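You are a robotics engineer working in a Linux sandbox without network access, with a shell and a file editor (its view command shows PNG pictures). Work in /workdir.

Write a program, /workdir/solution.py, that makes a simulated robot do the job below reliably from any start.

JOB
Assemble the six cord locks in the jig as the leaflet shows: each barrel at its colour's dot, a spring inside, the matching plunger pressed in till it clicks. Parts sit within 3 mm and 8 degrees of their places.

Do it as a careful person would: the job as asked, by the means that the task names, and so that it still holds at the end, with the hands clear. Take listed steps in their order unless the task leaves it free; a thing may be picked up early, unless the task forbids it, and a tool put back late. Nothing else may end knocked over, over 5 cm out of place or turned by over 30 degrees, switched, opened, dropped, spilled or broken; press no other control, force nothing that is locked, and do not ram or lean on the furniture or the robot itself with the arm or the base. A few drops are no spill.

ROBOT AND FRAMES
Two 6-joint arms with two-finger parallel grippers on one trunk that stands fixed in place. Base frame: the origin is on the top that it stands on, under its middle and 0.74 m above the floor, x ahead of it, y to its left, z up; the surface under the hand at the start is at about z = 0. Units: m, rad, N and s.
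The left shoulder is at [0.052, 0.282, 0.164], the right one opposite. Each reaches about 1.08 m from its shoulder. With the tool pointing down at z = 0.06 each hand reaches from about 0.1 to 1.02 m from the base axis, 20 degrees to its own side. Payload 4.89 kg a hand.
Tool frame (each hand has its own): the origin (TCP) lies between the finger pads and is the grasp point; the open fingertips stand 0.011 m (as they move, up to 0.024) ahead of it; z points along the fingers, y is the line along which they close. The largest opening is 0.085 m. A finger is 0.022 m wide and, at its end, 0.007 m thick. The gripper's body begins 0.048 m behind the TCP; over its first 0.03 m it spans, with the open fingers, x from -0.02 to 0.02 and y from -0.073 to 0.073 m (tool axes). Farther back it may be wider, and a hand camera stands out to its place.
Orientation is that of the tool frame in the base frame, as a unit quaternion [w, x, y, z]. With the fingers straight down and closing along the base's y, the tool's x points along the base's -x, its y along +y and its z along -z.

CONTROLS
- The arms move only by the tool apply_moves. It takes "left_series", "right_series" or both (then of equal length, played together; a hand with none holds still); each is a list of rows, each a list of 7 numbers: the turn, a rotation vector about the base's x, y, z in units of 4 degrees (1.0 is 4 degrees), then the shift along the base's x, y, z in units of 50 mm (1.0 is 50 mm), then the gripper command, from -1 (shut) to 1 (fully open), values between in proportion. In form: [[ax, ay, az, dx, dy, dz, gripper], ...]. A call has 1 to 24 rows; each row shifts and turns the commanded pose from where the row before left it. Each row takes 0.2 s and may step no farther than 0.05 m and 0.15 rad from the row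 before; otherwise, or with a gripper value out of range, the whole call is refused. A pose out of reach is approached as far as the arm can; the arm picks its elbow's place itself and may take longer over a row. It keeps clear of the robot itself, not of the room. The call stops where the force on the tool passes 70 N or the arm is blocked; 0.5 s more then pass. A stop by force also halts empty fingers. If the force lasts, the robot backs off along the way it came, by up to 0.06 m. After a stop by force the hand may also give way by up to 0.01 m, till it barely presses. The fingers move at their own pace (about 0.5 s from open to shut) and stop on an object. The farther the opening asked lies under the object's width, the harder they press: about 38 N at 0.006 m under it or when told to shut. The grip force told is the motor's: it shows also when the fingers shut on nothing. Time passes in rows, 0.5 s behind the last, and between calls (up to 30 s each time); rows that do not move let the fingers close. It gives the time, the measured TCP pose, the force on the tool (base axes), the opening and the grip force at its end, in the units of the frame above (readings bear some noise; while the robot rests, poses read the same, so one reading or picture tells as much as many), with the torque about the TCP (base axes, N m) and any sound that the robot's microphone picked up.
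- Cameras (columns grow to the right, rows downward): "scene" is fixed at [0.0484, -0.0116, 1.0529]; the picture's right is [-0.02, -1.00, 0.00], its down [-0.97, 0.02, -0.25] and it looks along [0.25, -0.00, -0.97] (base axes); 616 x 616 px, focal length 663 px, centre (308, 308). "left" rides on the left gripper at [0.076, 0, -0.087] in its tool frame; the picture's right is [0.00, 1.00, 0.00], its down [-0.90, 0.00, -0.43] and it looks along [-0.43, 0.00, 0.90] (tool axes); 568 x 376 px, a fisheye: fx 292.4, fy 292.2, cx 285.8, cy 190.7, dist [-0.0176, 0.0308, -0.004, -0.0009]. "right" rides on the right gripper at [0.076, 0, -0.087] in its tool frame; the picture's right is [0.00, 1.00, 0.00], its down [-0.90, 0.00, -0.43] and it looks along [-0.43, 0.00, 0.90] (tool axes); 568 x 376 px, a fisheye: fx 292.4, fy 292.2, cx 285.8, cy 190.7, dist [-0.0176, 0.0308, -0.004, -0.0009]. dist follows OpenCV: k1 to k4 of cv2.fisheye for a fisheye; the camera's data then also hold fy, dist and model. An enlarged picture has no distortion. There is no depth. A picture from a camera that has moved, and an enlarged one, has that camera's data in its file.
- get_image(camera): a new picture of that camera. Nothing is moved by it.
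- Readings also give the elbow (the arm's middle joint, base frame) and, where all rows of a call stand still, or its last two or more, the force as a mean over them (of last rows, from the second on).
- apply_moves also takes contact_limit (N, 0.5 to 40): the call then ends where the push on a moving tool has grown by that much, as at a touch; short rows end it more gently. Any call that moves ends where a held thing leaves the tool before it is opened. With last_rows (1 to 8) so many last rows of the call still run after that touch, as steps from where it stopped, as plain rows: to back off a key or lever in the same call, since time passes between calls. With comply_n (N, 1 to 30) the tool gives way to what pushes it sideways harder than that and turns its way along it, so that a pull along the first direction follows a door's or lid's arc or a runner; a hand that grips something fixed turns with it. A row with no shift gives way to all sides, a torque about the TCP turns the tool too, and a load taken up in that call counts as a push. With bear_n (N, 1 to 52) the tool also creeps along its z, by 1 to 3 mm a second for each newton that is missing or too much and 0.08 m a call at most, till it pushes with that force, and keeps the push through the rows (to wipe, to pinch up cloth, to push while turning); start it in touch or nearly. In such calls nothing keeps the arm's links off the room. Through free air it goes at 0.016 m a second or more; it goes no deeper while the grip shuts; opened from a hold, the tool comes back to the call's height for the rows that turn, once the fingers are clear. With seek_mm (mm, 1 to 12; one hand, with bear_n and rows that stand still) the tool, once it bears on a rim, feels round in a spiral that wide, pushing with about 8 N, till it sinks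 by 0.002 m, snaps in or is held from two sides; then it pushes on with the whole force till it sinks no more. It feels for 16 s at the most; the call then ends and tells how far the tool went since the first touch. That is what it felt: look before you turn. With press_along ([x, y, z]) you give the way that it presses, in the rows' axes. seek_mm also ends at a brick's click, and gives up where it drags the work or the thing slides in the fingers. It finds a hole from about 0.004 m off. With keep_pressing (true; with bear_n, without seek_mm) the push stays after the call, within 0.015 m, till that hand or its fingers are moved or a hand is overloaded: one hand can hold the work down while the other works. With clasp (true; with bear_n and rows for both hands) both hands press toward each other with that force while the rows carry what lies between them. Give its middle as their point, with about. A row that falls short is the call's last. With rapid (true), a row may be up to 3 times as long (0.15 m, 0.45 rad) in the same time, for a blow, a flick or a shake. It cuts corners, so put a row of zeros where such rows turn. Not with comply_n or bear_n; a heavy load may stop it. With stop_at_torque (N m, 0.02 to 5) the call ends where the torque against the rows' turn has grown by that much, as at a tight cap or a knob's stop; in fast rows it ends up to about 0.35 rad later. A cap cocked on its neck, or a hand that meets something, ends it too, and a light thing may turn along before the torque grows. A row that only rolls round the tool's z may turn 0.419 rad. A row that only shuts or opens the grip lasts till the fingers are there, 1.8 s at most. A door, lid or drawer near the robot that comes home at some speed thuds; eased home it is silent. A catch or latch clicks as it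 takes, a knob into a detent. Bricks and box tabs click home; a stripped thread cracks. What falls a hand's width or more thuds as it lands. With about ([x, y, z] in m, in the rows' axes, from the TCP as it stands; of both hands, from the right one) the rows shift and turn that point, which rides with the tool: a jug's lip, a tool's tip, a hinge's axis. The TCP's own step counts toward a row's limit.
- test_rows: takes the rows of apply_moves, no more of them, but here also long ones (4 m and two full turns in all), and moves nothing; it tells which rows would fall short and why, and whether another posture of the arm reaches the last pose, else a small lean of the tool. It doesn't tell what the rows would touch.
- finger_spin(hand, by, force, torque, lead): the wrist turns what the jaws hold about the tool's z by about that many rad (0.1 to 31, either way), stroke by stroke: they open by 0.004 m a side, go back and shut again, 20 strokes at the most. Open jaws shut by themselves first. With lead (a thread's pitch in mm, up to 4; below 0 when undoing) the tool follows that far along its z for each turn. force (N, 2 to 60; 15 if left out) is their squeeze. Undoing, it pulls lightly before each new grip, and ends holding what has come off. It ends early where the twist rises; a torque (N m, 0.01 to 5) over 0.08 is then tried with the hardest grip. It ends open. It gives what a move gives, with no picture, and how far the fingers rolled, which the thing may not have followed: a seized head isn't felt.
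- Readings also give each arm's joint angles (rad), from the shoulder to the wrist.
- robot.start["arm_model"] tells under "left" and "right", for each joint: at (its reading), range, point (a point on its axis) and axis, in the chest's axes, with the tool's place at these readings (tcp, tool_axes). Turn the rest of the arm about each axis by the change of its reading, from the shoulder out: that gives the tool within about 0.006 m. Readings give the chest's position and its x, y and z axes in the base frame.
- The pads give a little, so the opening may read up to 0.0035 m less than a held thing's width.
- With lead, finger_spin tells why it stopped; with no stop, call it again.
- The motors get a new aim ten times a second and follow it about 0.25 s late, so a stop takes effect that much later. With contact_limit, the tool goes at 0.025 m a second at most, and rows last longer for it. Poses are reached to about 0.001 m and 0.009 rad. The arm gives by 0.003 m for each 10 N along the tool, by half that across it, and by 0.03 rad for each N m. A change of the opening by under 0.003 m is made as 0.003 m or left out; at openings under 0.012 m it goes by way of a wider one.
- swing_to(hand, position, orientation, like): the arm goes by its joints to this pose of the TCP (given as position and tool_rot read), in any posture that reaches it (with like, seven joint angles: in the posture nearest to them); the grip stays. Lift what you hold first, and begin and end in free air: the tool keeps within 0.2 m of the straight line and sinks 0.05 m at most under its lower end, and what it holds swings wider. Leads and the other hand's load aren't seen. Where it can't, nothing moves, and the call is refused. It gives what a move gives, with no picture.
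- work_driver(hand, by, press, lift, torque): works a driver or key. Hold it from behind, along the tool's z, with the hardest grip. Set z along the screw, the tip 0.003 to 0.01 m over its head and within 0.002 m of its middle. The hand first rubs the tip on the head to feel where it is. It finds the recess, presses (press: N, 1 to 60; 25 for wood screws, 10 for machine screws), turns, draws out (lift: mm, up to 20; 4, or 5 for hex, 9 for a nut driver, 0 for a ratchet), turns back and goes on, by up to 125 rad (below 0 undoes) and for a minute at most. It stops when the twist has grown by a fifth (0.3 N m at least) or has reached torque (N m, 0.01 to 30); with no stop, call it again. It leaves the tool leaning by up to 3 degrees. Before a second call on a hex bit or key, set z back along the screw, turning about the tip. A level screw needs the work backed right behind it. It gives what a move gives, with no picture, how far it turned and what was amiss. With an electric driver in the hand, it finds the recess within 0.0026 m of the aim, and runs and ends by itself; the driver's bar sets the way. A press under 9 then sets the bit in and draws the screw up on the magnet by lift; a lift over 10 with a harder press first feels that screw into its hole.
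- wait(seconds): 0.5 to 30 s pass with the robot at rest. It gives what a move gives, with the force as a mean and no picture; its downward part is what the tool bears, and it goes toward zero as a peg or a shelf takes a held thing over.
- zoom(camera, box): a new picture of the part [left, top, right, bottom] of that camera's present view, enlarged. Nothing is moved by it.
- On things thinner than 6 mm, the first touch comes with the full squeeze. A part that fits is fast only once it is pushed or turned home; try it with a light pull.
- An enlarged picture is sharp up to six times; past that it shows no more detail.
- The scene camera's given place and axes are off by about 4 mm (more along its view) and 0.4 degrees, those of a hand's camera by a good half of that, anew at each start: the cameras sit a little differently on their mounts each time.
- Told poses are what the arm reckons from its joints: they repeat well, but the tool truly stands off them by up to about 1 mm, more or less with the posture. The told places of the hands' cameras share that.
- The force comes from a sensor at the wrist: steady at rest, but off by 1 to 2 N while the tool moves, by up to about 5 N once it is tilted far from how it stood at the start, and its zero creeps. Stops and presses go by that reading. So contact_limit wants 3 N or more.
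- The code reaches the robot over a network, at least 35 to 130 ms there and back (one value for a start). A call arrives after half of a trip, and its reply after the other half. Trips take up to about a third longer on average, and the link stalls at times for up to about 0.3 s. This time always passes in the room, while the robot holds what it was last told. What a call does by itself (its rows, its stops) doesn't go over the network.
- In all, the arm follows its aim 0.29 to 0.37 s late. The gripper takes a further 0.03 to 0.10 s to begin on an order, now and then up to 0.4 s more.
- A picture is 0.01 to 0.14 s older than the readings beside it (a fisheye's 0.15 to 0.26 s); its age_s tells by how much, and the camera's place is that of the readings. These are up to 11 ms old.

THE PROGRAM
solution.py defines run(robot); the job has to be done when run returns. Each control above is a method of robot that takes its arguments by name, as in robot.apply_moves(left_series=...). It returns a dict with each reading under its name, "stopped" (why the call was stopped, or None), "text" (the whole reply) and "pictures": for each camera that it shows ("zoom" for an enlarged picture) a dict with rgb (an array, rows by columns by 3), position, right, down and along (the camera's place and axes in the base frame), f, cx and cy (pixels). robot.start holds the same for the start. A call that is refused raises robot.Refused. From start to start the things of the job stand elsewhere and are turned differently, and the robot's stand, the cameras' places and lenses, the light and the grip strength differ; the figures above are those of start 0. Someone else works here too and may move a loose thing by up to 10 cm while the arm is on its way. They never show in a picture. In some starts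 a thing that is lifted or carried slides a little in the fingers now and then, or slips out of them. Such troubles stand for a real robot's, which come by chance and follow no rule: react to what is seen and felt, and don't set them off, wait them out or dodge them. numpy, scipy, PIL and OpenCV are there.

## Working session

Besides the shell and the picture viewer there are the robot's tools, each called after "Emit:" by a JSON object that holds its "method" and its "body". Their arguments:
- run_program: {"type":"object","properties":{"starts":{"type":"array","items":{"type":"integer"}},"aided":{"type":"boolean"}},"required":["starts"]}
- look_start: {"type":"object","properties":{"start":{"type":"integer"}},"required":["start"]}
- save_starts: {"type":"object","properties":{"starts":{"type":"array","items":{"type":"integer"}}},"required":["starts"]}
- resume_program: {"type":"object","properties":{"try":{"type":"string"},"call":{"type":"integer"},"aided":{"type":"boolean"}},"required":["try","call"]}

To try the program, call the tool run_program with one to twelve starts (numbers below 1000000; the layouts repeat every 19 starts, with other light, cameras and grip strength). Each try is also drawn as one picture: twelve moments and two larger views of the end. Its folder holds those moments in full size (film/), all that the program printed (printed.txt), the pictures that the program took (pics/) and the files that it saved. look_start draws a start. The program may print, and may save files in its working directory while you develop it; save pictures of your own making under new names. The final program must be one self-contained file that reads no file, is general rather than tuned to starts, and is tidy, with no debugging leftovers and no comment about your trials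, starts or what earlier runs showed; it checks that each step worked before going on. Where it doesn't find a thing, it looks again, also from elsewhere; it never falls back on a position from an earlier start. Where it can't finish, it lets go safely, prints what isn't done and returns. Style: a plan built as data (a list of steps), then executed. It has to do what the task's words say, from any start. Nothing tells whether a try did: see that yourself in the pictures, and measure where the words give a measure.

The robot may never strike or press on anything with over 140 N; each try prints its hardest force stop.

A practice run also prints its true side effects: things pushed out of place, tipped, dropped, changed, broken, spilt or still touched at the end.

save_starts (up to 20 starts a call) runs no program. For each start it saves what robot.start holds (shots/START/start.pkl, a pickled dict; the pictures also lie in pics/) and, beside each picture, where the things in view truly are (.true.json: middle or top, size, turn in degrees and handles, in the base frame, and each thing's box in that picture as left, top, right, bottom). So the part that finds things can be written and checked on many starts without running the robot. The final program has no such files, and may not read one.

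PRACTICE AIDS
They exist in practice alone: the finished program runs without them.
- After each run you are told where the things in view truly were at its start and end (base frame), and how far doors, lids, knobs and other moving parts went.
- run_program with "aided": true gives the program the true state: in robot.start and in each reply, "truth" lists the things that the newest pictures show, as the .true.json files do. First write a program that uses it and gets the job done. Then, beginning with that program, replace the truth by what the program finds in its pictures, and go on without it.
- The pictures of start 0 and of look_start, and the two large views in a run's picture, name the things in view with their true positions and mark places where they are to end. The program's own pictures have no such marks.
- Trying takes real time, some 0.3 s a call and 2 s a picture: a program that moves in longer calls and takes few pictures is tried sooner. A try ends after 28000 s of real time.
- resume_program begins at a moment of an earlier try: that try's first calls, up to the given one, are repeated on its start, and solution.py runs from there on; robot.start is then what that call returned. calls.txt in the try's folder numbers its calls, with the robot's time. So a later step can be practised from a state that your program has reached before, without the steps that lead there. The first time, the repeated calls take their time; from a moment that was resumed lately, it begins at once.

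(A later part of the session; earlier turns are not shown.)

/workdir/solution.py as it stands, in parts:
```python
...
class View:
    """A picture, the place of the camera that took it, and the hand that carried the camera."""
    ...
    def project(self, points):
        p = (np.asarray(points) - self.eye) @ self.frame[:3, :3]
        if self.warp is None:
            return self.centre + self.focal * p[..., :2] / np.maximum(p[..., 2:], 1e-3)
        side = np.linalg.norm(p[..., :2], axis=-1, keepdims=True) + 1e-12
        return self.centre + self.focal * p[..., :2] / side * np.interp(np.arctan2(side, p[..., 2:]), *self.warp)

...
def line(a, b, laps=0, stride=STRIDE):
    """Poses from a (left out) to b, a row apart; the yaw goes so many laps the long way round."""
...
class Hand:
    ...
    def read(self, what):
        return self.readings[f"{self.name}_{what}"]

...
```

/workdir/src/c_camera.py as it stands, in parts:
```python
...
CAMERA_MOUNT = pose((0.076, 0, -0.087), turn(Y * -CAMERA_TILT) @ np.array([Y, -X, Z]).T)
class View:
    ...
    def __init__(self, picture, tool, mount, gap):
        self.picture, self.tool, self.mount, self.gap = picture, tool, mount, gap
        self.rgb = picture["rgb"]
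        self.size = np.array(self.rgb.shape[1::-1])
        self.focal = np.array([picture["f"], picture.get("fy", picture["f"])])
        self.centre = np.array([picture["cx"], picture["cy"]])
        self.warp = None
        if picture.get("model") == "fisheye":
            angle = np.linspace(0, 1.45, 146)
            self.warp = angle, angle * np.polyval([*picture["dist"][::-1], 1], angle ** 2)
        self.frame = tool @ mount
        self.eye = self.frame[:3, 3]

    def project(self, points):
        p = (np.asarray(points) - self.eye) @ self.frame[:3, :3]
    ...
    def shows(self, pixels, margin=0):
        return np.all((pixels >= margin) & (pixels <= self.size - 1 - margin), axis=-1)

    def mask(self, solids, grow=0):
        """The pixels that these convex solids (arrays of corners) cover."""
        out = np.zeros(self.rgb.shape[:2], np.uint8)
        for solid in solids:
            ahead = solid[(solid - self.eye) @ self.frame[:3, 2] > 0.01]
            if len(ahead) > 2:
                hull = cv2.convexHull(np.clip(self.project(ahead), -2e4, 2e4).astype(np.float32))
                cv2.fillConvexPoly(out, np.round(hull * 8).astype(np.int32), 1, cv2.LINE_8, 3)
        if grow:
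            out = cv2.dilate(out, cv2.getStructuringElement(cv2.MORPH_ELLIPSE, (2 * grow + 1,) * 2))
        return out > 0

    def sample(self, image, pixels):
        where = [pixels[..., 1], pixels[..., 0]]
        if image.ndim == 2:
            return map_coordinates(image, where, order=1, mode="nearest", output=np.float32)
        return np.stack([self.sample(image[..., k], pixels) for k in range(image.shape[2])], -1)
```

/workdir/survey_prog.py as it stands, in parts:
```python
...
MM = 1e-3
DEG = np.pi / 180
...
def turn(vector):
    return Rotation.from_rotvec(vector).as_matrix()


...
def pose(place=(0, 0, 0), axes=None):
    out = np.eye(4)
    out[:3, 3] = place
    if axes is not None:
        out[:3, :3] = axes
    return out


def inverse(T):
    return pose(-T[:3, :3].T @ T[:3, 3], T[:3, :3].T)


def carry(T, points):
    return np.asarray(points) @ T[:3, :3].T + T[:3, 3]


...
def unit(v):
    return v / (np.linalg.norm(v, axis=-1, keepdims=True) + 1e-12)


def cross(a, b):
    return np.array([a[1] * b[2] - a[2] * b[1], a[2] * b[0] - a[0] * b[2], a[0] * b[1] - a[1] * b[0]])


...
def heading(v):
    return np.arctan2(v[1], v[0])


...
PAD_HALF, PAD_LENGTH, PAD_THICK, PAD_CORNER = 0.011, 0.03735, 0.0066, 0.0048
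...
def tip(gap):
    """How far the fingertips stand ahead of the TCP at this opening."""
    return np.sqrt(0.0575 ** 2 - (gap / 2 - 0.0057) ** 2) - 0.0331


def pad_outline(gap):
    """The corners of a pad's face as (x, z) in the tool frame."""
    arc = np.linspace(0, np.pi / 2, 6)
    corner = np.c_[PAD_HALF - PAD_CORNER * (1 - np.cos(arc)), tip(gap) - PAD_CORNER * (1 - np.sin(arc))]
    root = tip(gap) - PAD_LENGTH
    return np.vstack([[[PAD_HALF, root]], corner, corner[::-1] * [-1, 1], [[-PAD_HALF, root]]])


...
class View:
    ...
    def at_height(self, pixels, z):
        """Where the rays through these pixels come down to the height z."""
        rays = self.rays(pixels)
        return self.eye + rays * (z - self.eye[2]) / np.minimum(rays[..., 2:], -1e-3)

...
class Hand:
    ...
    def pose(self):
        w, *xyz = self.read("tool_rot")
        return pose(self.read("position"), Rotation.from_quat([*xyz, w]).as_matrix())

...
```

View /workdir/v/a.png

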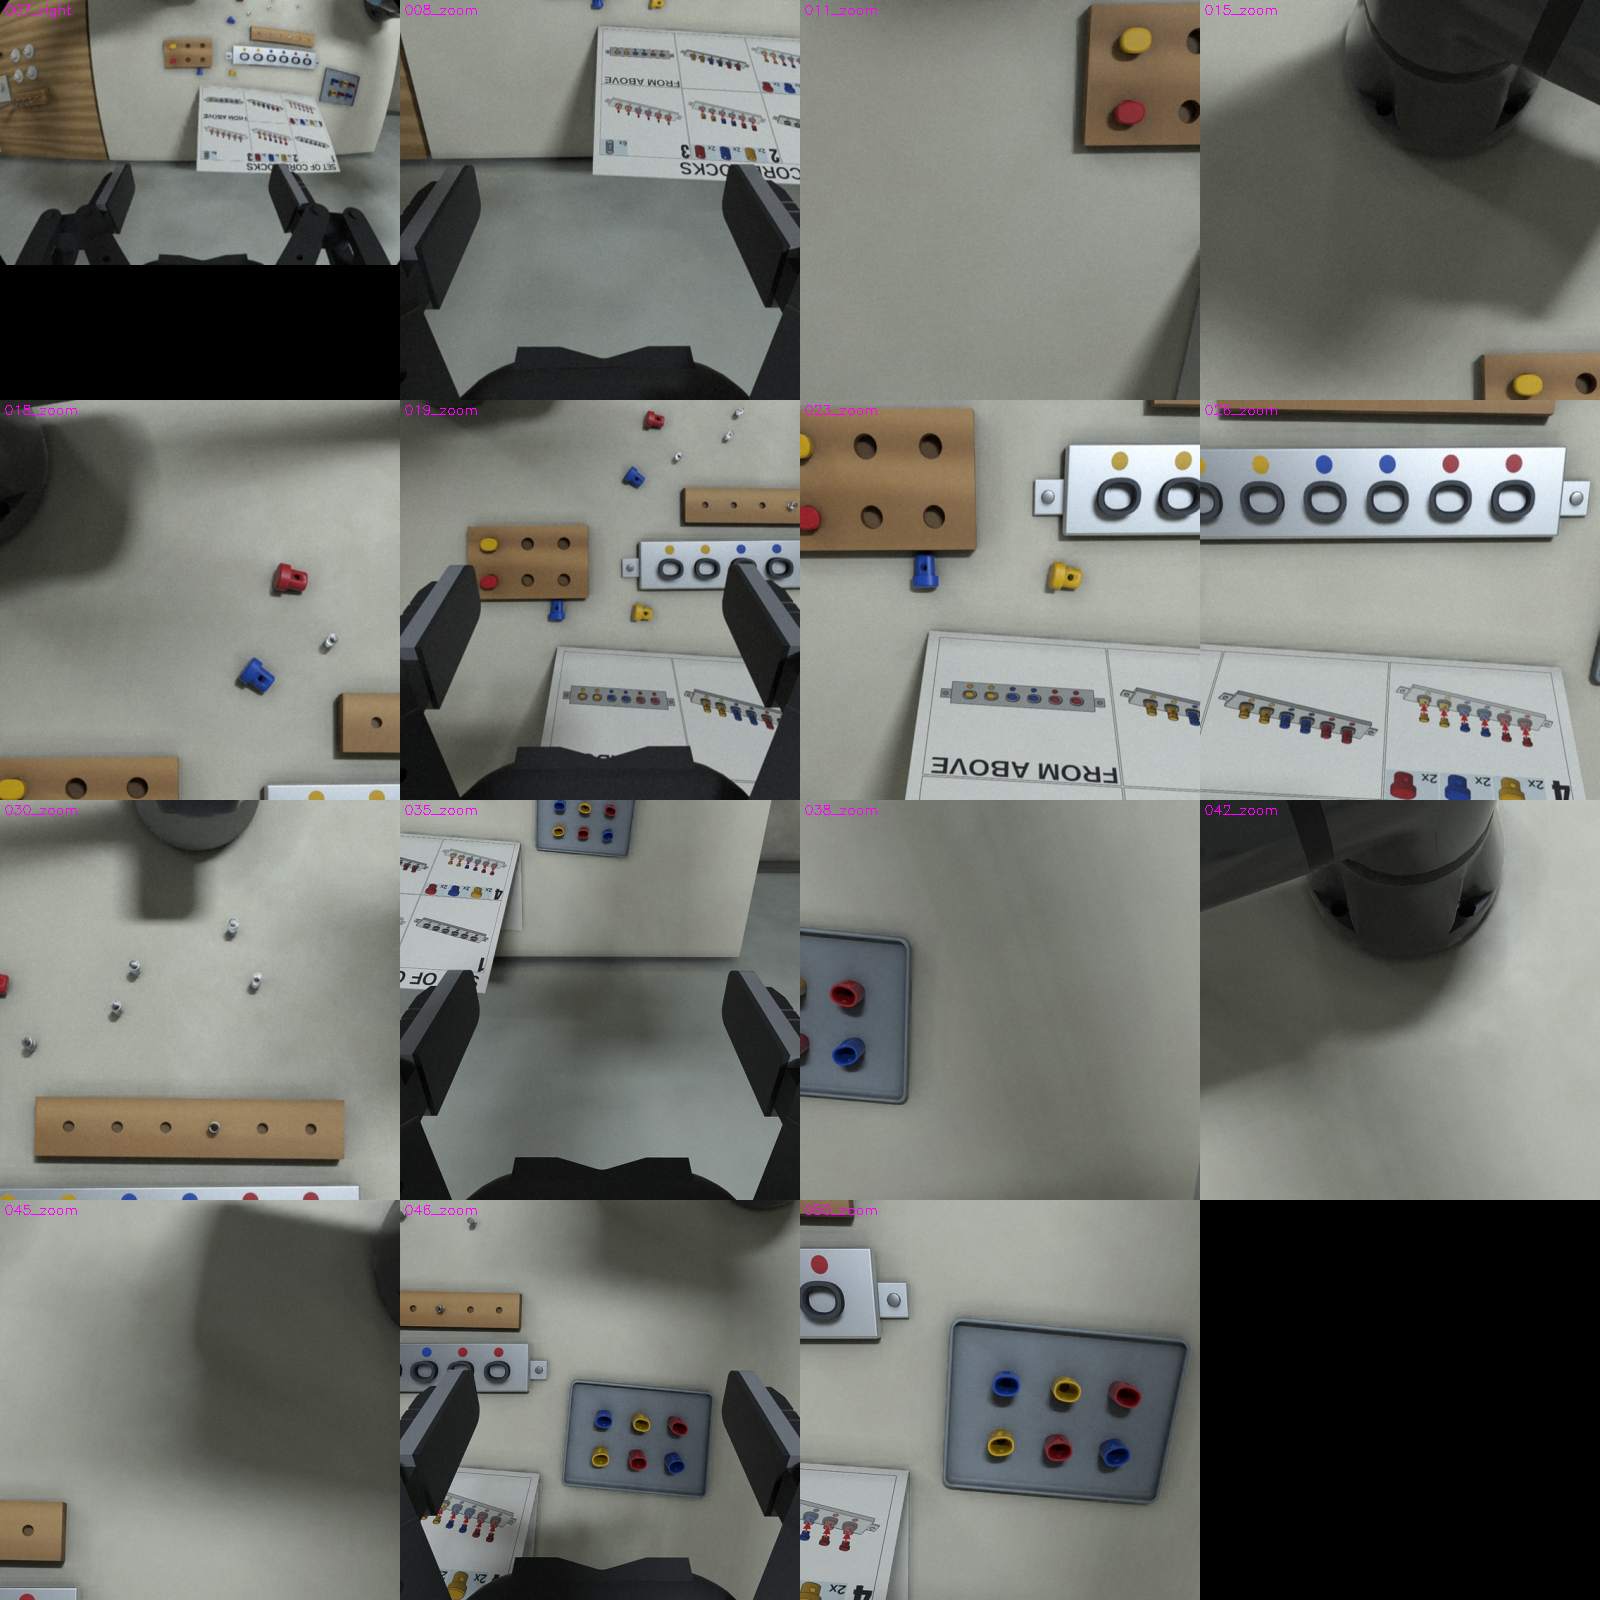

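```bash
cd /workdir && cat > build.sh <<'E'
#!/bin/bash
# build.sh [extra files...]: solution.py = modules + extras
cat src/[a-z]_*.py "$@" > solution.py
cat src/[a-z]_*.py > lib.py
E
chmod +x build.sh
cat > off.py <<'E'
import os; os.environ['OMP_NUM_THREADS']='1'; os.environ['OPENBLAS_NUM_THREADS']='1'
import glob,pickle,json,time,sys
exec(compile(''.join(open(f).read() for f in sorted(glob.glob('/workdir/src/[a-z]_*.py'))),'lib.py','exec'))
open('/workdir/lib.py','w').write(''.join(open(f).read() for f in sorted(glob.glob('/workdir/src/[a-z]_*.py'))))
np.set_printoptions(precision=3,suppress=True,linewidth=160)
SURVEYS={int(d.split('start')[1])%19:d for d in sorted(glob.glob('/workdir/runs/008_*')+glob.glob('/workdir/runs/009_*')+glob.glob('/workdir/runs/010_*'))}
def load(d,mounts=None):
    out=[]
    for e in pickle.load(open(d+'/views.pkl','rb')):
        p=dict(e['picture']); p['rgb']=cv2.imdecode(p['rgb'],cv2.IMREAD_COLOR)
        v=View(p,e['tool'],mounts[e['hand']] if mounts else e['mount'],e['gap']); v.hand=e['hand']; v.t=e['t']; v.tag=e.get('tag'); out.append(v)
    return out
def remount(v,mount):
    w=View(v.picture,v.tool,mount,v.gap); w.hand=v.hand; w.t=v.t; w.tag=v.tag; return w
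def truth(i):
    seen={}
    for c in ['scene','left','right']:
        for t in json.load(open(f'/workdir/shots/{i}/pics/000_{c}.true.json'))['things']:
            seen[(t['name'],tuple(t['centre']))]=t
    return list(seen.values())
def show(ims,cols=4,size=None,out='/workdir/v/a.png'):
    ims=[np.dstack([i]*3) if i.ndim==2 else i for i in ims]
    ims=[np.clip(i,0,255).astype(np.uint8) for i in ims]
    if size: ims=[cv2.resize(i,None,fx=size/i.shape[1],fy=size/i.shape[1],interpolation=cv2.INTER_AREA if size<i.shape[1] else cv2.INTER_CUBIC) for i in ims]
    H=max(i.shape[0] for i in ims); W=max(i.shape[1] for i in ims)
    G=np.zeros(((len(ims)+cols-1)//cols*H,cols*W,3),np.uint8)
    for k,i in enumerate(ims): G[k//cols*H:k//cols*H+i.shape[0],k%cols*W:k%cols*W+i.shape[1]]=i
    cv2.imwrite(out,G[...,::-1])
def drawn(v,solids,im=None,col=(0,255,0)):
    im=v.rgb.copy() if im is None else im
    for s in solids:
        h=cv2.convexHull(np.clip(v.project(s),-2e4,2e4).astype(np.float32)); cv2.polylines(im,[np.round(h*8).astype(np.int32)],True,col,1,cv2.LINE_AA,3)
    return im
def label(im,s,at=(4,14),col=(255,0,255)):
    cv2.putText(im,str(s),(int(at[0]),int(at[1])),0,0.45,col,1,cv2.LINE_AA); return im
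E
cat > t1.py <<'E'
exec(open('off.py').read())
H=np.zeros((400,400))
for i,d in SURVEYS.items():
    for v in load(d):
        if v.warp is not None or v.picture['f']<900: continue
        f=cv2.GaussianBlur(v.rgb.astype(np.float32),(0,0),1.0)
        g=np.abs(cv2.Laplacian(cv2.GaussianBlur(f,(0,0),1.0),-1)).sum(2)
        s=f.sum(2); ok=(s>90)&(g<3)
        u=((f[...,0]-f[...,1])/(s+10))[ok]; w=((f[...,1]-f[...,2])/(s+10))[ok]
        H+=np.histogram2d(w,u,400,[[-0.6,0.6],[-0.4,0.8]])[0]
im=np.log1p(H); im=cv2.applyColorMap((im/im.max()*255*1.6).clip(0,255).astype(np.uint8),cv2.COLORMAP_JET)[...,::-1].copy()
im=cv2.resize(im,None,fx=2,fy=2,interpolation=cv2.INTER_NEAREST)
for x in np.arange(-0.4,0.8,0.1):
    p=int((x+0.4)/1.2*800); cv2.line(im,(p,0),(p,799),(90,90,90)); label(im,f'{x:.1f}',(p,12),(255,255,255))
for y in np.arange(-0.6,0.6,0.1):
    p=int((y+0.6)/1.2*800); cv2.line(im,(0,p),(799,p),(90,90,90)); label(im,f'{y:.1f}',(0,p),(255,255,255))
show([im],1)
E
python3 t1.py
```

```text
/workdir/t1.py:11: RuntimeWarning: invalid value encountered in divide
  im=np.log1p(H); im=cv2.applyColorMap((im/im.max()*255*1.6).clip(0,255).astype(np.uint8),cv2.COLORMAP_JET)[...,::-1].copy()
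/workdir/t1.py:11: RuntimeWarning: invalid value encountered in cast
  im=np.log1p(H); im=cv2.applyColorMap((im/im.max()*255*1.6).clip(0,255).astype(np.uint8),cv2.COLORMAP_JET)[...,::-1].copy()
```

View /workdir/v/a.png

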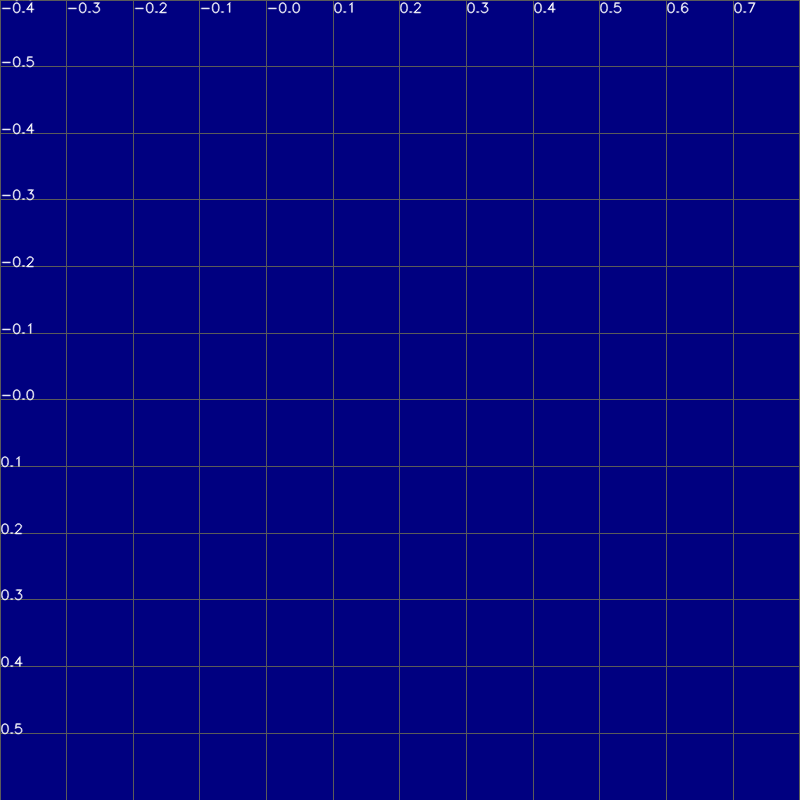

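```bash
cd /workdir && python3 - <<'E'
exec(open('off.py').read())
for v in load(SURVEYS[3]): print(v.hand,round(v.picture['f']),v.picture.get('model'),v.eye,v.rgb.shape,round(v.gap,3))
E
sed -i "s/v.picture\['f'\]<900/v.picture['f']<800/" t1.py; python3 t1.py
```

```text
right 292 fisheye [ 0.304 -0.286  0.667] (376, 568, 3) 0.085
right 498 None [ 0.304 -0.286  0.667] (568, 568, 3) 0.085
right 806 None [ 0.343 -0.46   0.46 ] (568, 568, 3) 0.085
right 838 None [ 0.292 -0.46   0.454] (568, 568, 3) 0.085
right 844 None [ 0.292 -0.231  0.455] (568, 568, 3) 0.085
right 498 None [ 0.292 -0.231  0.455] (568, 568, 3) 0.085
right 805 None [ 0.343 -0.231  0.46 ] (568, 568, 3) 0.085
right 798 None [ 0.343 -0.001  0.46 ] (568, 568, 3) 0.085
right 844 None [ 0.292 -0.001  0.454] (568, 568, 3) 0.085
left 292 fisheye [0.304 0.286 0.667] (376, 568, 3) 0.085
left 498 None [0.304 0.286 0.667] (568, 568, 3) 0.085
left 805 None [0.342 0.42  0.46 ] (568, 568, 3) 0.085
left 844 None [0.292 0.42  0.454] (568, 568, 3) 0.085
left 844 None [0.292 0.211 0.454] (568, 568, 3) 0.085
left 498 None [0.292 0.211 0.454] (568, 568, 3) 0.085
left 806 None [0.343 0.211 0.461] (568, 568, 3) 0.085
```

View /workdir/v/a.png

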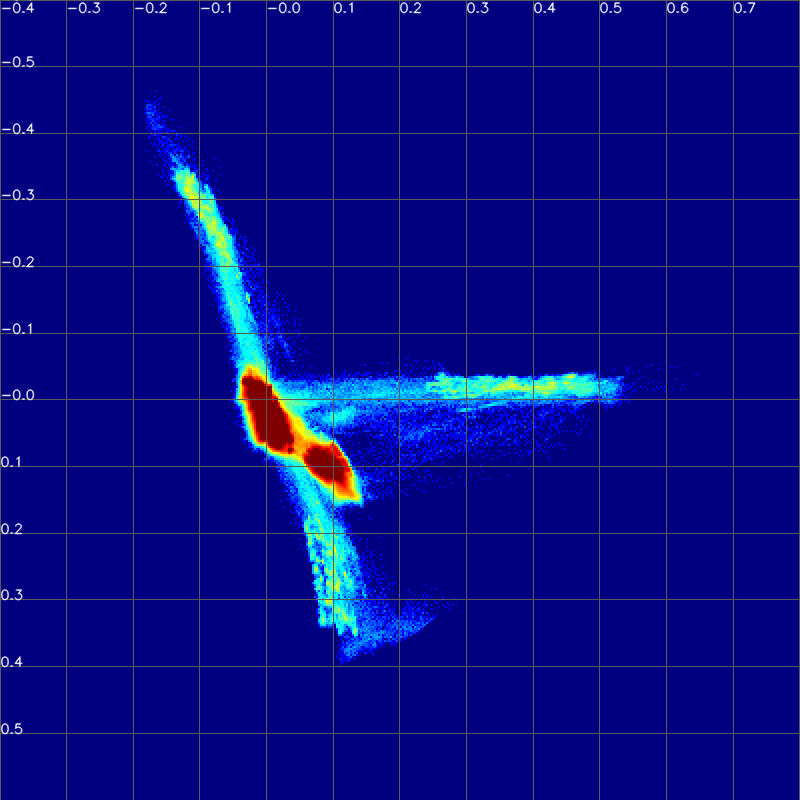

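```bash
cd /workdir && python3 - <<'E'
exec(open('off.py').read())
L=pickle.load(open('runs/006_start15/log.pkl','rb'))
print([(i,e['tag']) for i,e in enumerate(L)])
show([label(e['pic']['rgb'].copy(),e['tag']) for e in L if any(k in e['tag'] for k in('spring','jig','barrel'))],4,400)
E
```

```text
[(0, 'jig'), (1, 'ring'), (2, 'jig'), (3, 'jig'), (4, 'jig'), (5, 'ring'), (6, 'jig'), (7, 'lying'), (8, 'lying'), (9, 'lying'), (10, 'rack'), (11, 'rack'), (12, 'rack'), (13, 'spring'), (14, 'spring'), (15, 'spring'), (16, 'barrel'), (17, 'barrel'), (18, 'barrel'), (19, 'fing_0.085')]
```

View /workdir/v/a.png

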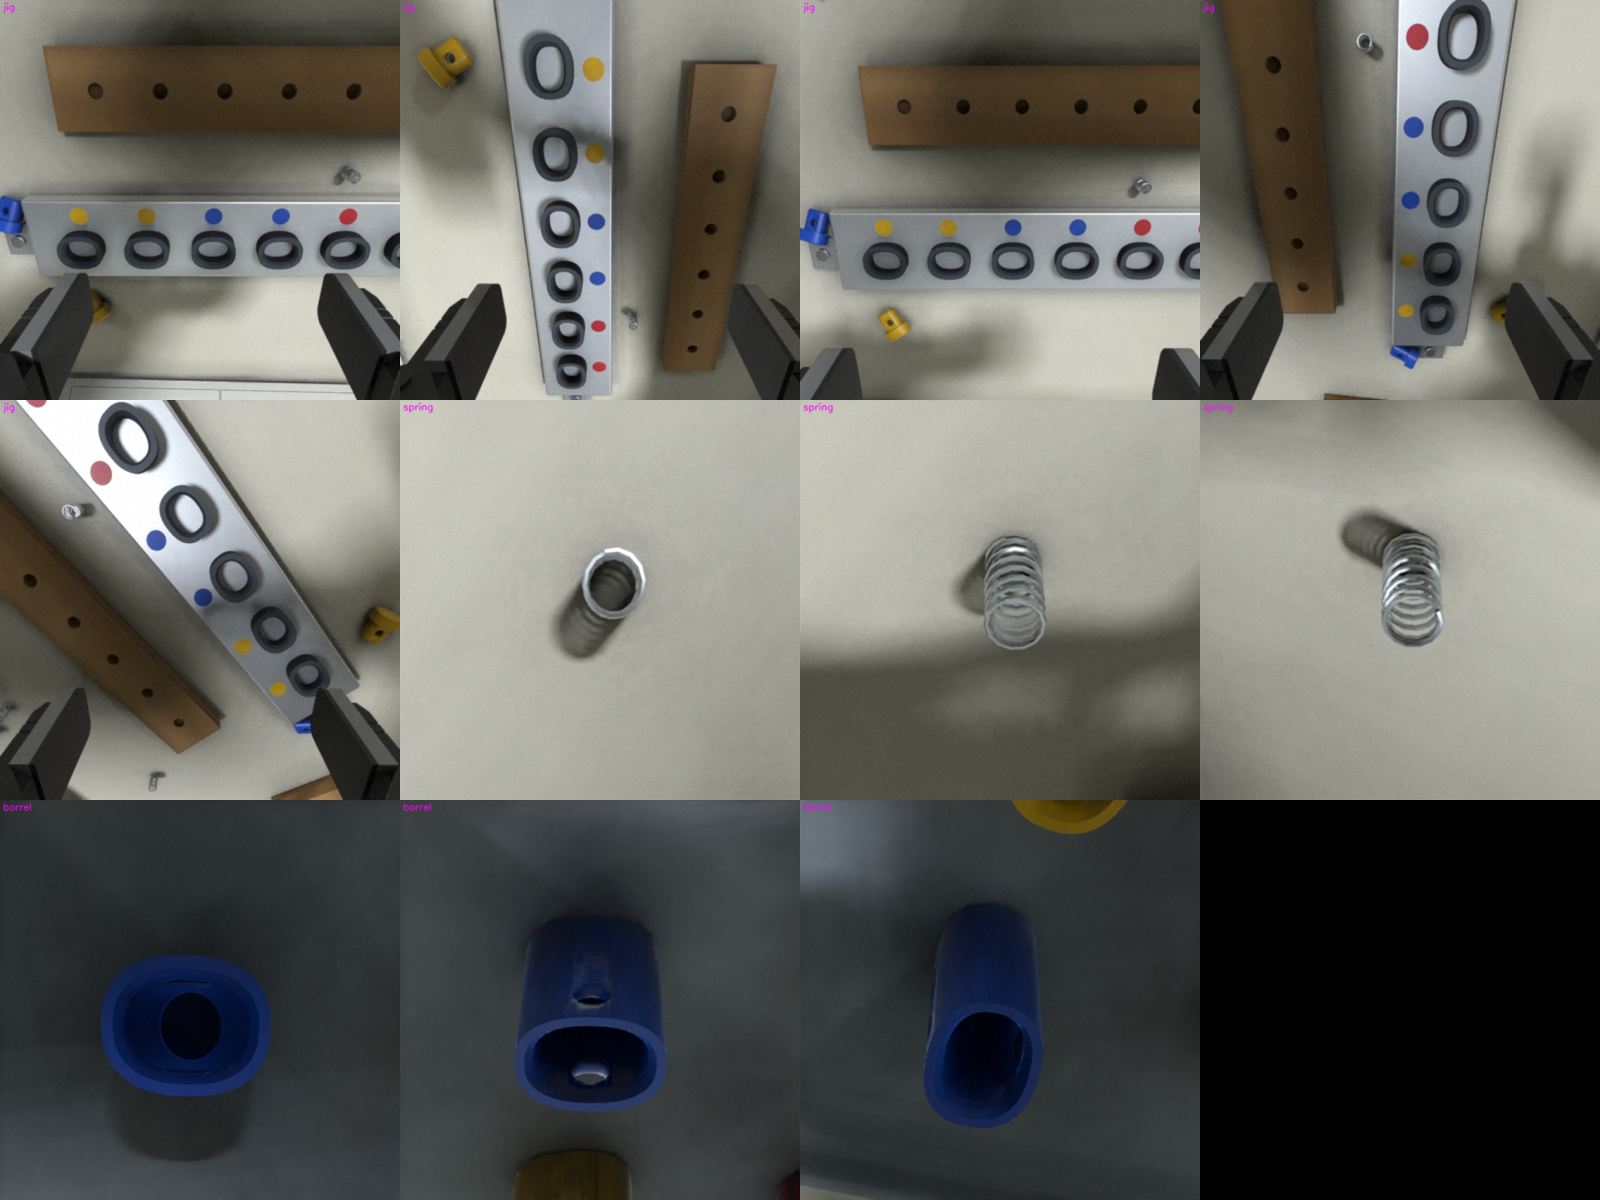

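```bash
cd /workdir && cat > src/e_fit.py <<'E'


# ---------------------------------------------------------------- fitting outlines to pictures

COLOURS = ("red", "blue", "yellow")


def smooth(image, sigma):
    return cv2.GaussianBlur(image, (0, 0), sigma)


def disc(radius):
    return cv2.getStructuringElement(cv2.MORPH_ELLIPSE, (2 * int(round(radius)) + 1,) * 2)


def stuff(view, name):
    """How much each pixel looks like this material: from 0 (not at all) to 1."""
    if name not in view.layers:
        rgb = smooth(view.rgb.astype(np.float32), 0.8)
        total = rgb.sum(-1) + 12
        warm, cool = (rgb[..., 0] - rgb[..., 1]) / total, (rgb[..., 2] - rgb[..., 1]) / total
        if name == "dark":
            score = np.log(700 / total) / 2.5
        else:
            score = {"red": (warm - abs(cool) - 0.04) / 0.18,
                     "blue": (cool - 0.04) / 0.14,
                     "yellow": (-cool - 0.9 * abs(warm - 0.03) - 0.06) / 0.09,
                     "wood": np.minimum((warm - 0.02) / 0.045, (0.08 - abs(warm + cool)) / 0.04)}[name]
        view.layers[name] = np.clip(score, 0, 1)
    return view.layers[name]


def outline(view, solids, count):
    """Points along the outline of joined convex solids, and their outward normals in the picture."""
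    hulls = []
    for solid in solids:
        pixels = view.project(solid)
        order = cv2.convexHull(pixels.astype(np.float32), returnPoints=False)[:, 0]
        edges = np.roll(pixels[order], -1, 0) - pixels[order]
        hulls.append((solid[order], pixels[order], edges, unit(edges[:, ::-1] * [1, -1])))
    spacing = sum(np.linalg.norm(hull[2], axis=1).sum() for hull in hulls) / count
    points, normals = [], []
    for hull in hulls:
        corners, _, edges, outward = hull
        run = np.r_[0, np.cumsum(np.linalg.norm(edges, axis=1))]
        place = np.interp(np.arange(spacing / 2, run[-1], spacing), run, np.arange(len(run)))
        edge = place.astype(int)
        on_edge = corners[edge] + (place - edge)[:, None] * (corners[(edge + 1) % len(corners)] - corners[edge])
        free = np.ones(len(edge), bool)
        for other in hulls:
            if other is not hull:
                free &= (view.project(on_edge) @ other[3].T - np.sum(other[1] * other[3], 1)).max(1) > 0.5
        points.append(on_edge[free])
        normals.append(outward[edge][free])
    return np.vstack(points), np.vstack(normals)


def find_edges(view, score, pixels, normals, reach):
    """Along each normal: how far out the score falls most steeply, and by how much."""
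    step = max(1.0, reach / 12)
    offsets = np.arange(-int(reach / step) - 3, int(reach / step) + 4) * step
    profile = view.sample(score, pixels[:, None] + offsets[:, None] * normals[:, None])
    fall = (profile[:, :-4] + profile[:, 1:-3] - profile[:, 3:-1] - profile[:, 4:]) / 2
    offsets = offsets[2:-2]
    best = 1 + np.argmax((fall * (1 - 0.5 * (offsets / reach) ** 2))[:, 1:-1], axis=1)
    before, peak, after = (fall[np.arange(len(best)), best + k] for k in (-1, 0, 1))
    between = np.clip((before - after) / np.minimum(2 * (before - 2 * peak + after), -1e-6), -0.5, 0.5)
    return offsets[best] + between * step, peak


@dataclass
class Sight:
    """Convex solids (in a thing's own frame) that a view should show where the score is high."""
    view: View
    solids: list
    score: np.ndarray
    hidden: np.ndarray = None


def fit(T, sights, freedom, axes=None, reach=4 * MM):
    """Moves a thing till its outlines lie on the pictures' edges.

    The freedom is how far it may be off T: three shifts and three turns along the axes.
    Returns its pose and the share of its visible outline that met an edge.
    """
    axes = np.eye(3) if axes is None else axes
    freedom, change, share = np.maximum(freedom, 1e-7), np.zeros(6), 0.0
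    start = T
    for part in (1, 1, 0.7, 0.5, 0.35, 0.25, 0, 0, 0):
        lhs, rhs, met = np.diag(freedom ** -2.0), -change / freedom ** 2, []
        for sight in sights:
            view, scale = sight.view, sight.view.scale(T[:3, 3])
            points, normals = outline(view, [carry(T, solid) for solid in sight.solids], 120)
            pixels = view.project(points)
            seen = view.shows(pixels, 4)
            if sight.hidden is not None:
                seen &= view.sample(sight.hidden, pixels) < 0.01
            if seen.sum() < 6:
                continue
            points, normals, pixels = points[seen], normals[seen], pixels[seen]
            blur = max(0.7, 0.15 * MM * scale)
            span = max(part * reach * scale, 4 * blur)
            miss, fall = find_edges(view, sight.score, pixels, normals, span)
            push = np.stack([np.sum((view.project(points + 1e-4 * axis) - pixels) * normals, 1) for axis in axes.T], 1) / 1e-4
            jacobian = np.c_[push, np.cross((points - T[:3, 3]) @ axes, push)]
            weight = np.clip(fall / 0.15 - 0.3, 0, 1) / (1 + (3 * miss / span) ** 2) / (6 * blur ** 2)
            lhs += jacobian.T @ (weight[:, None] * jacobian)
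            rhs += jacobian.T @ (weight * miss)
            met.append((fall > 0.08) & (abs(miss) < 2.2 * blur))
        if not met:
            return T, 0.0
        share = float(np.concatenate(met).mean())
        change += np.linalg.solve(lhs, rhs)
        T = pose(start[:3, 3] + axes @ change[:3], turn(axes @ change[3:]) @ start[:3, :3])
    return T, share


def pad_solids(gap):
    return [np.array([(x, side * y, z) for x, z in pad_outline(gap) for y in (gap / 2, gap / 2 + PAD_THICK)])
            for side in (1, -1)]


def finger_solids(gap):
    """Roughly what the fingers hide from their own camera, in the tool frame."""
    end, y = tip(gap), gap / 2
    finger = [[(x, y + dy, z) for x in (-0.012, 0.012) for dy in (0, 0.015) for z in (end, end - 0.04)],
              [(x, side, z) for x in (-0.021, 0.021) for side, z in
               ((y, end - 0.038), (y + 0.035, end - 0.038), (0.075, -0.065), (0.0, -0.065))]]
    return [np.array(solid) * [1, side, 1] for solid in finger for side in (1, -1)]


def behind_fingers(view, grow=4):
    return view.mask([carry(view.tool, solid) for solid in finger_solids(view.gap)], grow)


def measure_mount(view):
    """The camera's true place on the hand, from where it sees the open finger pads; and the fit's share."""
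    end, y = tip(view.gap), view.gap / 2
    backs = [np.array([(x, side * (y + dy), z) for x in (-0.004, 0.014) for dy in (0.0045, 0.03) for z in (end - 0.004, end - 0.05)])
             for side in (1, -1)]
    hidden = view.mask([carry(view.tool, back) for back in backs])
    sight = Sight(view, pad_solids(view.gap), stuff(view, "dark"), hidden)
    T, share = fit(view.tool, [sight], [6 * MM] * 3 + [0] * 3, view.tool[:3, :3], reach=9 * MM)
    return inverse(T) @ view.tool @ view.mount, share
E
python3 - <<'E'
import re
s=open('/workdir/src/c_camera.py').read()
s=s.replace("        self.eye = self.frame[:3, 3]\n","        self.eye = self.frame[:3, 3]\n        self.layers = {}\n")
s=s.replace("""        out = np.zeros(self.rgb.shape[:2], np.uint8)""","""        out = np.zeros(self.rgb.shape[:2], np.uint8)""").replace("        return out > 0\n","        return out\n")
open('/workdir/src/c_camera.py','w').write(s)
E
cat > t1.py <<'E'
exec(open('off.py').read())
ims=[]
for i,d in sorted(SURVEYS.items()):
    V=load(d); print(i,end=' ')
    for h in ('right','left'):
        for v in V:
            if v.hand==h and v.warp is None and v.picture['f']<520:
                t=time.time(); m,sh=measure_mount(v); t=time.time()-t
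                print(h[0],((m-CAMERA_MOUNT)[:3,3]*1000).round(1),round(sh,2),end=' | ')
                if i in(3,4): w=remount(v,m); ims.append(drawn(w,[carry(w.tool,s) for s in pad_solids(w.gap)+finger_solids(w.gap)]))
    print(round(t,2))
show(ims,4,400)
E
python3 t1.py
```

```text
0 r [ 2.1  0.4 -5.5] 0.82 | l [ 1.2 -0.2 -1.7] 0.83 | 0.03
1 r [ 0.2 -0.2  0. ] 0.94 | l [ 1.   1.3 -2.4] 0.83 | 0.04
2 r [-3.4  1.5  4.6] 0.93 | l [-0.5  0.7 -2.5] 0.87 | 0.01
3 r [-1.1 -0.4  0.1] 0.91 | r [-1.1 -0.4  0. ] 0.9 | l [ 0.3 -0.   1.2] 0.91 | l [0.3 0.  1.2] 0.86 | 0.01
4 r [ 1.2  1.  -1.9] 0.9 | r [ 1.1  0.9 -1.8] 0.88 | l [ 1.9 -0.4  0.3] 0.88 | l [ 1.9 -0.4  0.2] 0.86 | 0.01
5 r [-2.4  0.5  1.4] 0.94 | r [-2.4  0.4  1.4] 0.94 | l [ 0.5  0.8 -0.6] 0.91 | l [ 0.5  0.8 -0.6] 0.87 | 0.01
6 r [-1.1  1.9  0.9] 0.89 | r [-1.1  1.8  0.9] 0.92 | l [ 1.1 -0.2 -0.9] 0.88 | l [ 1.1 -0.2 -0.9] 0.84 | 0.01
7 r [ 0.8  0.3 -1.2] 0.9 | r [ 0.7  0.3 -1.1] 0.93 | l [ 0.7  2.4 -0.2] 0.9 | l [ 0.7  2.4 -0.2] 0.86 | 0.01
8 r [-0.2 -0.5  5.6] 0.89 | r [-0.3 -0.5  5.7] 0.89 | l [-1.9 -1.4  3.2] 0.9 | l [-1.9 -1.3  3.2] 0.9 | 0.01
9 r [ 3.9  0.5 -4.7] 0.86 | r [ 3.9  0.5 -4.7] 0.86 | l [-4.1  0.2  1.5] 0.97 | l [-4.2  0.2  1.4] 0.92 | 0.02
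10 r [ 2.2 -1.1 -3.6] 0.86 | r [ 2.1 -1.2 -3.5] 0.87 | l [ 2.6  0.1 -3.9] 0.82 | l [ 2.6  0.2 -3.9] 0.83 | 0.01
11 r [-1.9 -2.7 -4. ] 0.9 | r [-2.  -2.7 -3.9] 0.9 | l [1.3 0.9 0.1] 0.91 | l [1.3 1.  0.1] 0.88 | 0.01
12 r [ 1.  -0.6 -0. ] 0.91 | r [ 0.9 -0.6  0. ] 0.91 | l [-0.6 -0.1 -3.1] 0.87 | l [-0.6 -0.  -3.1] 0.87 | 0.01
13 r [-1.3  0.9  3.3] 0.91 | r [-1.3  0.9  3.4] 0.91 | l [-3.2  2.   7. ] 0.95 | l [-3.2  2.   7. ] 0.95 | 0.01
14 r [ 2.2  1.1 -2.3] 0.89 | r [ 2.1  1.1 -2.3] 0.89 | l [-2.1 -0.7  0. ] 0.91 | l [-2.1 -0.7  0.1] 0.94 | 0.01
15 r [ 1.2 -1.9 -0.9] 0.86 | r [ 1.1 -2.  -0.8] 0.9 | l [-3.7 -0.   3.6] 0.95 | l [-3.7  0.   3.5] 0.85 | 0.01
16 r [-2.   0.4 -2.8] 0.88 | r [-2.   0.4 -2.7] 0.93 | l [-2.   3.1  0.5] 0.88 | l [-2.   3.2  0.4] 0.86 | 0.02
17 r [-0.3 -0.3  2.1] 0.91 | r [-0.4 -0.3  2.1] 0.92 | l [-0.1 -0.2  3. ] 0.88 | l [-0.1 -0.2  3. ] 0.86 | 0.01
18 r [-2.3 -0.7  1.2] 0.94 | r [-2.3 -0.7  1.2] 0.95 | l [-2.4 -1.   0.3] 0.94 | l [-2.4 -1.   0.2] 0.88 | 0.01
```

View /workdir/v/a.png

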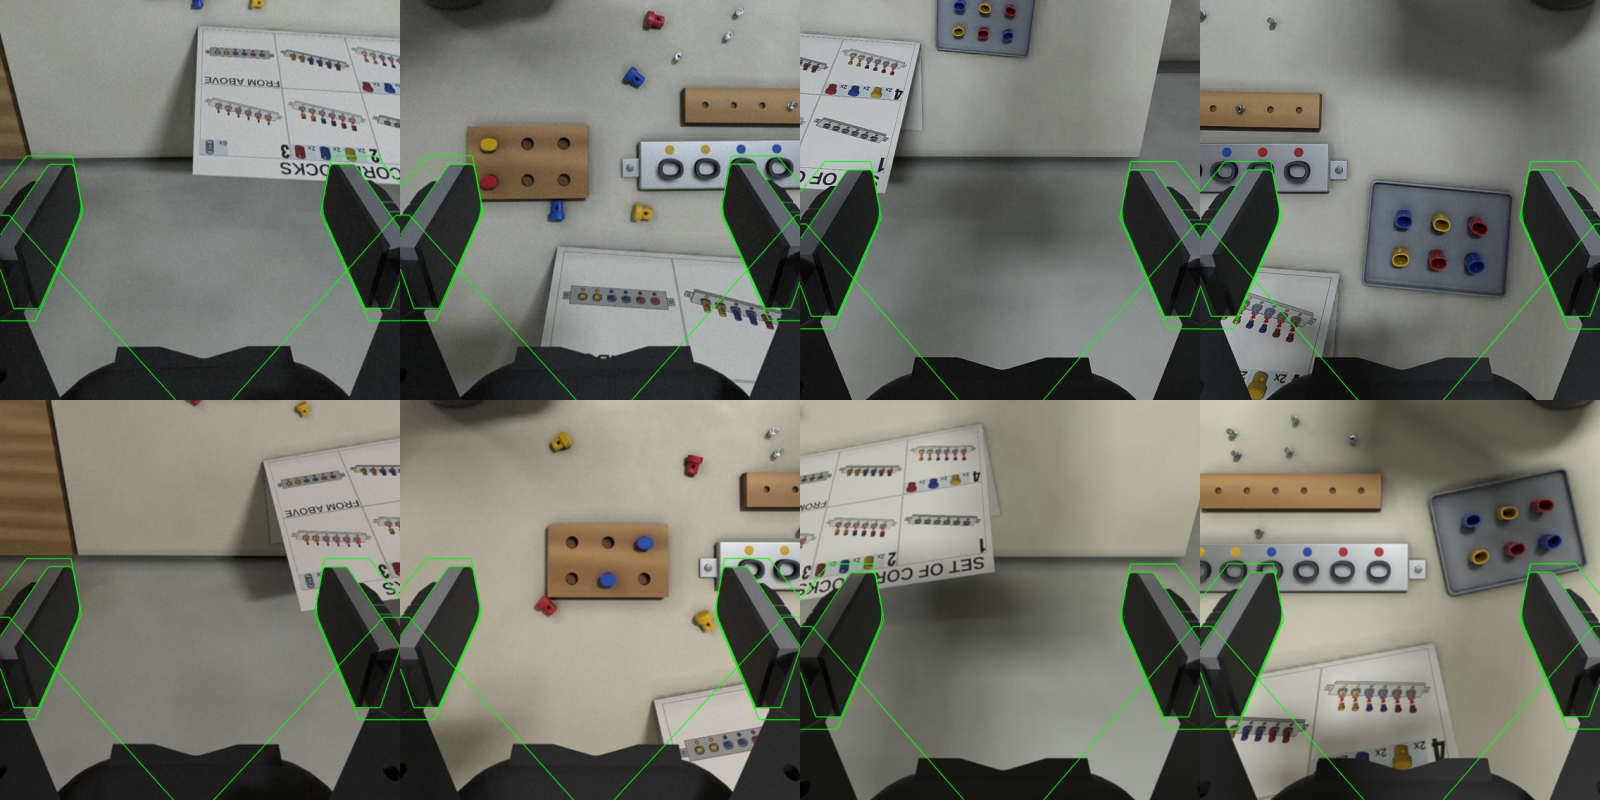

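```bash
cd /workdir && cat >> off.py <<'E'
def load_cal(d):
    V=load(d); M={}
    for v in V:
        if v.warp is None and v.picture['f']<520 and v.gap>0.08: M[v.hand]=measure_mount(v)[0]
    return [remount(v,M[v.hand]) for v in V]
def old_views(tag,run='runs/006_start15'):
    out=[]
    for e in pickle.load(open(run+'/log.pkl','rb')):
        if e['tag']==tag:
            p=e['pic']; h=e['cam']
            told=Rotation.from_matrix(np.c_[p["right"],p["down"],p["along"]]).as_matrix()
            off={'right':(-4.2,-2.0,4.4),'left':(0.8,1.8,1.3)}[h]; rot={'right':(0.0045,-0.001,0.0017),'left':(0,0,0)}[h]
            m=pose(CAMERA_MOUNT[:3,3]+np.array(off)*MM,CAMERA_MOUNT[:3,:3]@turn(rot))
            out.append(View(p,pose(e['read'][h+'_position'],told@CAMERA_MOUNT[:3,:3].T),m,e['read'][h+'_finger_gap']))
    return out
def ortho(v,T,z,ext,res=0.25*MM):
    xs=np.arange(ext[0],ext[1],res); ys=np.arange(ext[2],ext[3],res)
    P=carry(T,np.stack([*np.meshgrid(xs,ys,indexing='ij'),np.full((len(xs),len(ys)),z)],-1))
    return v.sample(v.rgb,v.project(P))
E
cat > t1.py <<'E'
exec(open('off.py').read())
from scipy.optimize import least_squares
def oval(a,b,z,n=2.5,k=32):
    t=np.linspace(0,2*np.pi,k,endpoint=False); c,s=np.cos(t),np.sin(t)
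    return np.c_[a*np.sign(c)*abs(c)**(2/n),b*np.sign(s)*abs(s)**(2/n),np.full(k,z)]
V=old_views('jig'); R=old_views('ring')
# dots
P=[]
v=V[2]
for c in COLOURS:
    n,lab,st,cen=cv2.connectedComponentsWithStats((stuff(v,c)>0.5).astype(np.uint8))
    for k in range(1,n):
        if st[k,4]>100: print(c,v.at_height(cen[k],0.012),st[k,4]/v.scale(v.at_height(cen[k],0.012))**2*1e6)
E
python3 t1.py
```

```text
red [0.322 0.137 0.012] 86.45254683507288
blue [ 0.322 -0.09   0.012] 324.1641466863343
blue [0.322 0.047 0.012] 103.86774033373872
blue [0.322 0.092 0.012] 100.6207720935832
yellow [ 0.322 -0.043  0.012] 98.93771634035379
yellow [0.322 0.002 0.012] 101.53088553164001
yellow [ 0.4   -0.045  0.012] 354.2078415437081
```

```bash
cd /workdir && cat > t1.py <<'E'
exec(open('off.py').read())
from scipy.optimize import least_squares
def oval(a,b,z,n=2.5,k=32):
    t=np.linspace(0,2*np.pi,k,endpoint=False); c,s=np.cos(t),np.sin(t)
    return np.c_[a*np.sign(c)*abs(c)**(2/n),b*np.sign(s)*abs(s)**(2/n),np.full(k,z)]
V=old_views('jig'); R=old_views('ring')
cols=['yellow','yellow','blue','blue','red','red']
J=pose((0.322,0.0695,0))
def sights(v): return [Sight(v,[oval(0.0056,0.0056,0.012,2)+[0,(k-2.5)*0.045,0]],stuff(v,c),behind_fingers(v)) for k,c in enumerate(cols)]
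J,sh=fit(J,sum([sights(v) for v in V],[]),[5*MM]*3+[0,0,0.05]); print(J,sh)
Js=[]
for v in V:
    T,sh=fit(J,sights(v),[5*MM,5*MM,0,0,0,0.05]); Js.append(T); print((T-J)[:3,3]*1000,heading(T[:3,0])/DEG,sh)
# ring outer: params dx, a,b,n,h
def ring(p,k): return np.vstack([oval(p[2]*MM,p[1]*MM,z,p[3]) for z in (0.012,0.012+p[4]*MM)])+[p[0]*MM,(k-2.5)*0.045,0]
p=np.array([22,15,12.5,2.5,10.])
for reach in (8,5,3,3):
    D=[]
    for v,T in zip(V,Js):
        g=np.log(smooth(v.rgb.astype(np.float32).sum(2),0.8)+10); hid=behind_fingers(v)
        for k in range(6):
            pts,nr=outline(v,[carry(T,ring(p,k))],60); px=v.project(pts); ok=v.shows(px,5)&(v.sample(hid,px)<0.01)
            if ok.sum()<40: continue
            m,f=find_edges(v,-g,px[ok],nr[ok],reach); D.append((v,T,k,(px[ok]+m[:,None]*nr[ok])[f>0.2]))
    def res(p):
        o=[]
        for v,T,k,U in D:
            h=cv2.convexHull(v.project(carry(T,ring(p,k))).astype(np.float32),returnPoints=False)[:,0]; P=v.project(carry(T,ring(p,k)))[h]; e=np.roll(P,-1,0)-P; n=unit(e[:,::-1]*[1,-1])
            o.append((U@n.T-(P*n).sum(1)).max(1))
        return np.concatenate(o)
    s=least_squares(res,p,loss='cauchy',f_scale=0.5,diff_step=1e-3); p=s.x; print(p,np.median(abs(s.fun)))
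ims=[]
for v in R:
    ims.append(drawn(v,[carry(J,ring(p,k)) for k in range(6)],(255*(v.rgb/255)**0.6).astype(np.uint8)))
ims.append(drawn(V[4],[carry(Js[4],ring(p,k)) for k in range(6)]))
o=ortho(V[2],Js[2],0.012,(-0.03,0.06,-0.19,0.1),0.2*MM)
show(ims,3,out='v/b.png'); a=cv2.imread('v/b.png')[...,::-1]
for x in range(-30,60,10): label(o,x,(0,(x+30)*5)); cv2.line(o,(30,(x+30)*5),(60,(x+30)*5),(255,0,255))
for y in range(-190,100,10): label(o,y,((y+190)*5,20)); cv2.line(o,((y+190)*5,20),((y+190)*5,110),(255,0,255))
show([a,o],1)
E
python3 t1.py
```

```text
[[ 1.     0.006 -0.     0.322]
 [-0.006  1.     0.     0.07 ]
 [ 0.    -0.     1.    -0.   ]
 [ 0.     0.     0.     1.   ]] 1.0
[-0.394 -0.127  0.   ] -0.29174317267586986 1.0
[ 0.097 -0.097  0.   ] -0.3262812869916621 1.0
[-0.152 -0.091  0.   ] -0.2930819933849574 1.0
[-0.009  0.324  0.   ] -0.29016906866866976 1.0
[0.162 0.068 0.   ] -0.31101235068234173 1.0
[23.062 14.833 12.342  2.389 10.05 ] 0.2343568858565419
[23.071 14.836 12.352  2.389 10.022] 0.2163677190598179
[23.072 14.837 12.353  2.388 10.018] 0.21553102659095202
[23.072 14.837 12.353  2.388 10.018] 0.2155995751174089/workdir/t1.py:5: RuntimeWarning: divide by zero encountered in power
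  return np.c_[a*np.sign(c)*abs(c)**(2/n),b*np.sign(s)*abs(s)**(2/n),np.full(k,z)]
/workdir/t1.py:5: RuntimeWarning: invalid value encountered in multiply
  return np.c_[a*np.sign(c)*abs(c)**(2/n),b*np.sign(s)*abs(s)**(2/n),np.full(k,z)]
```

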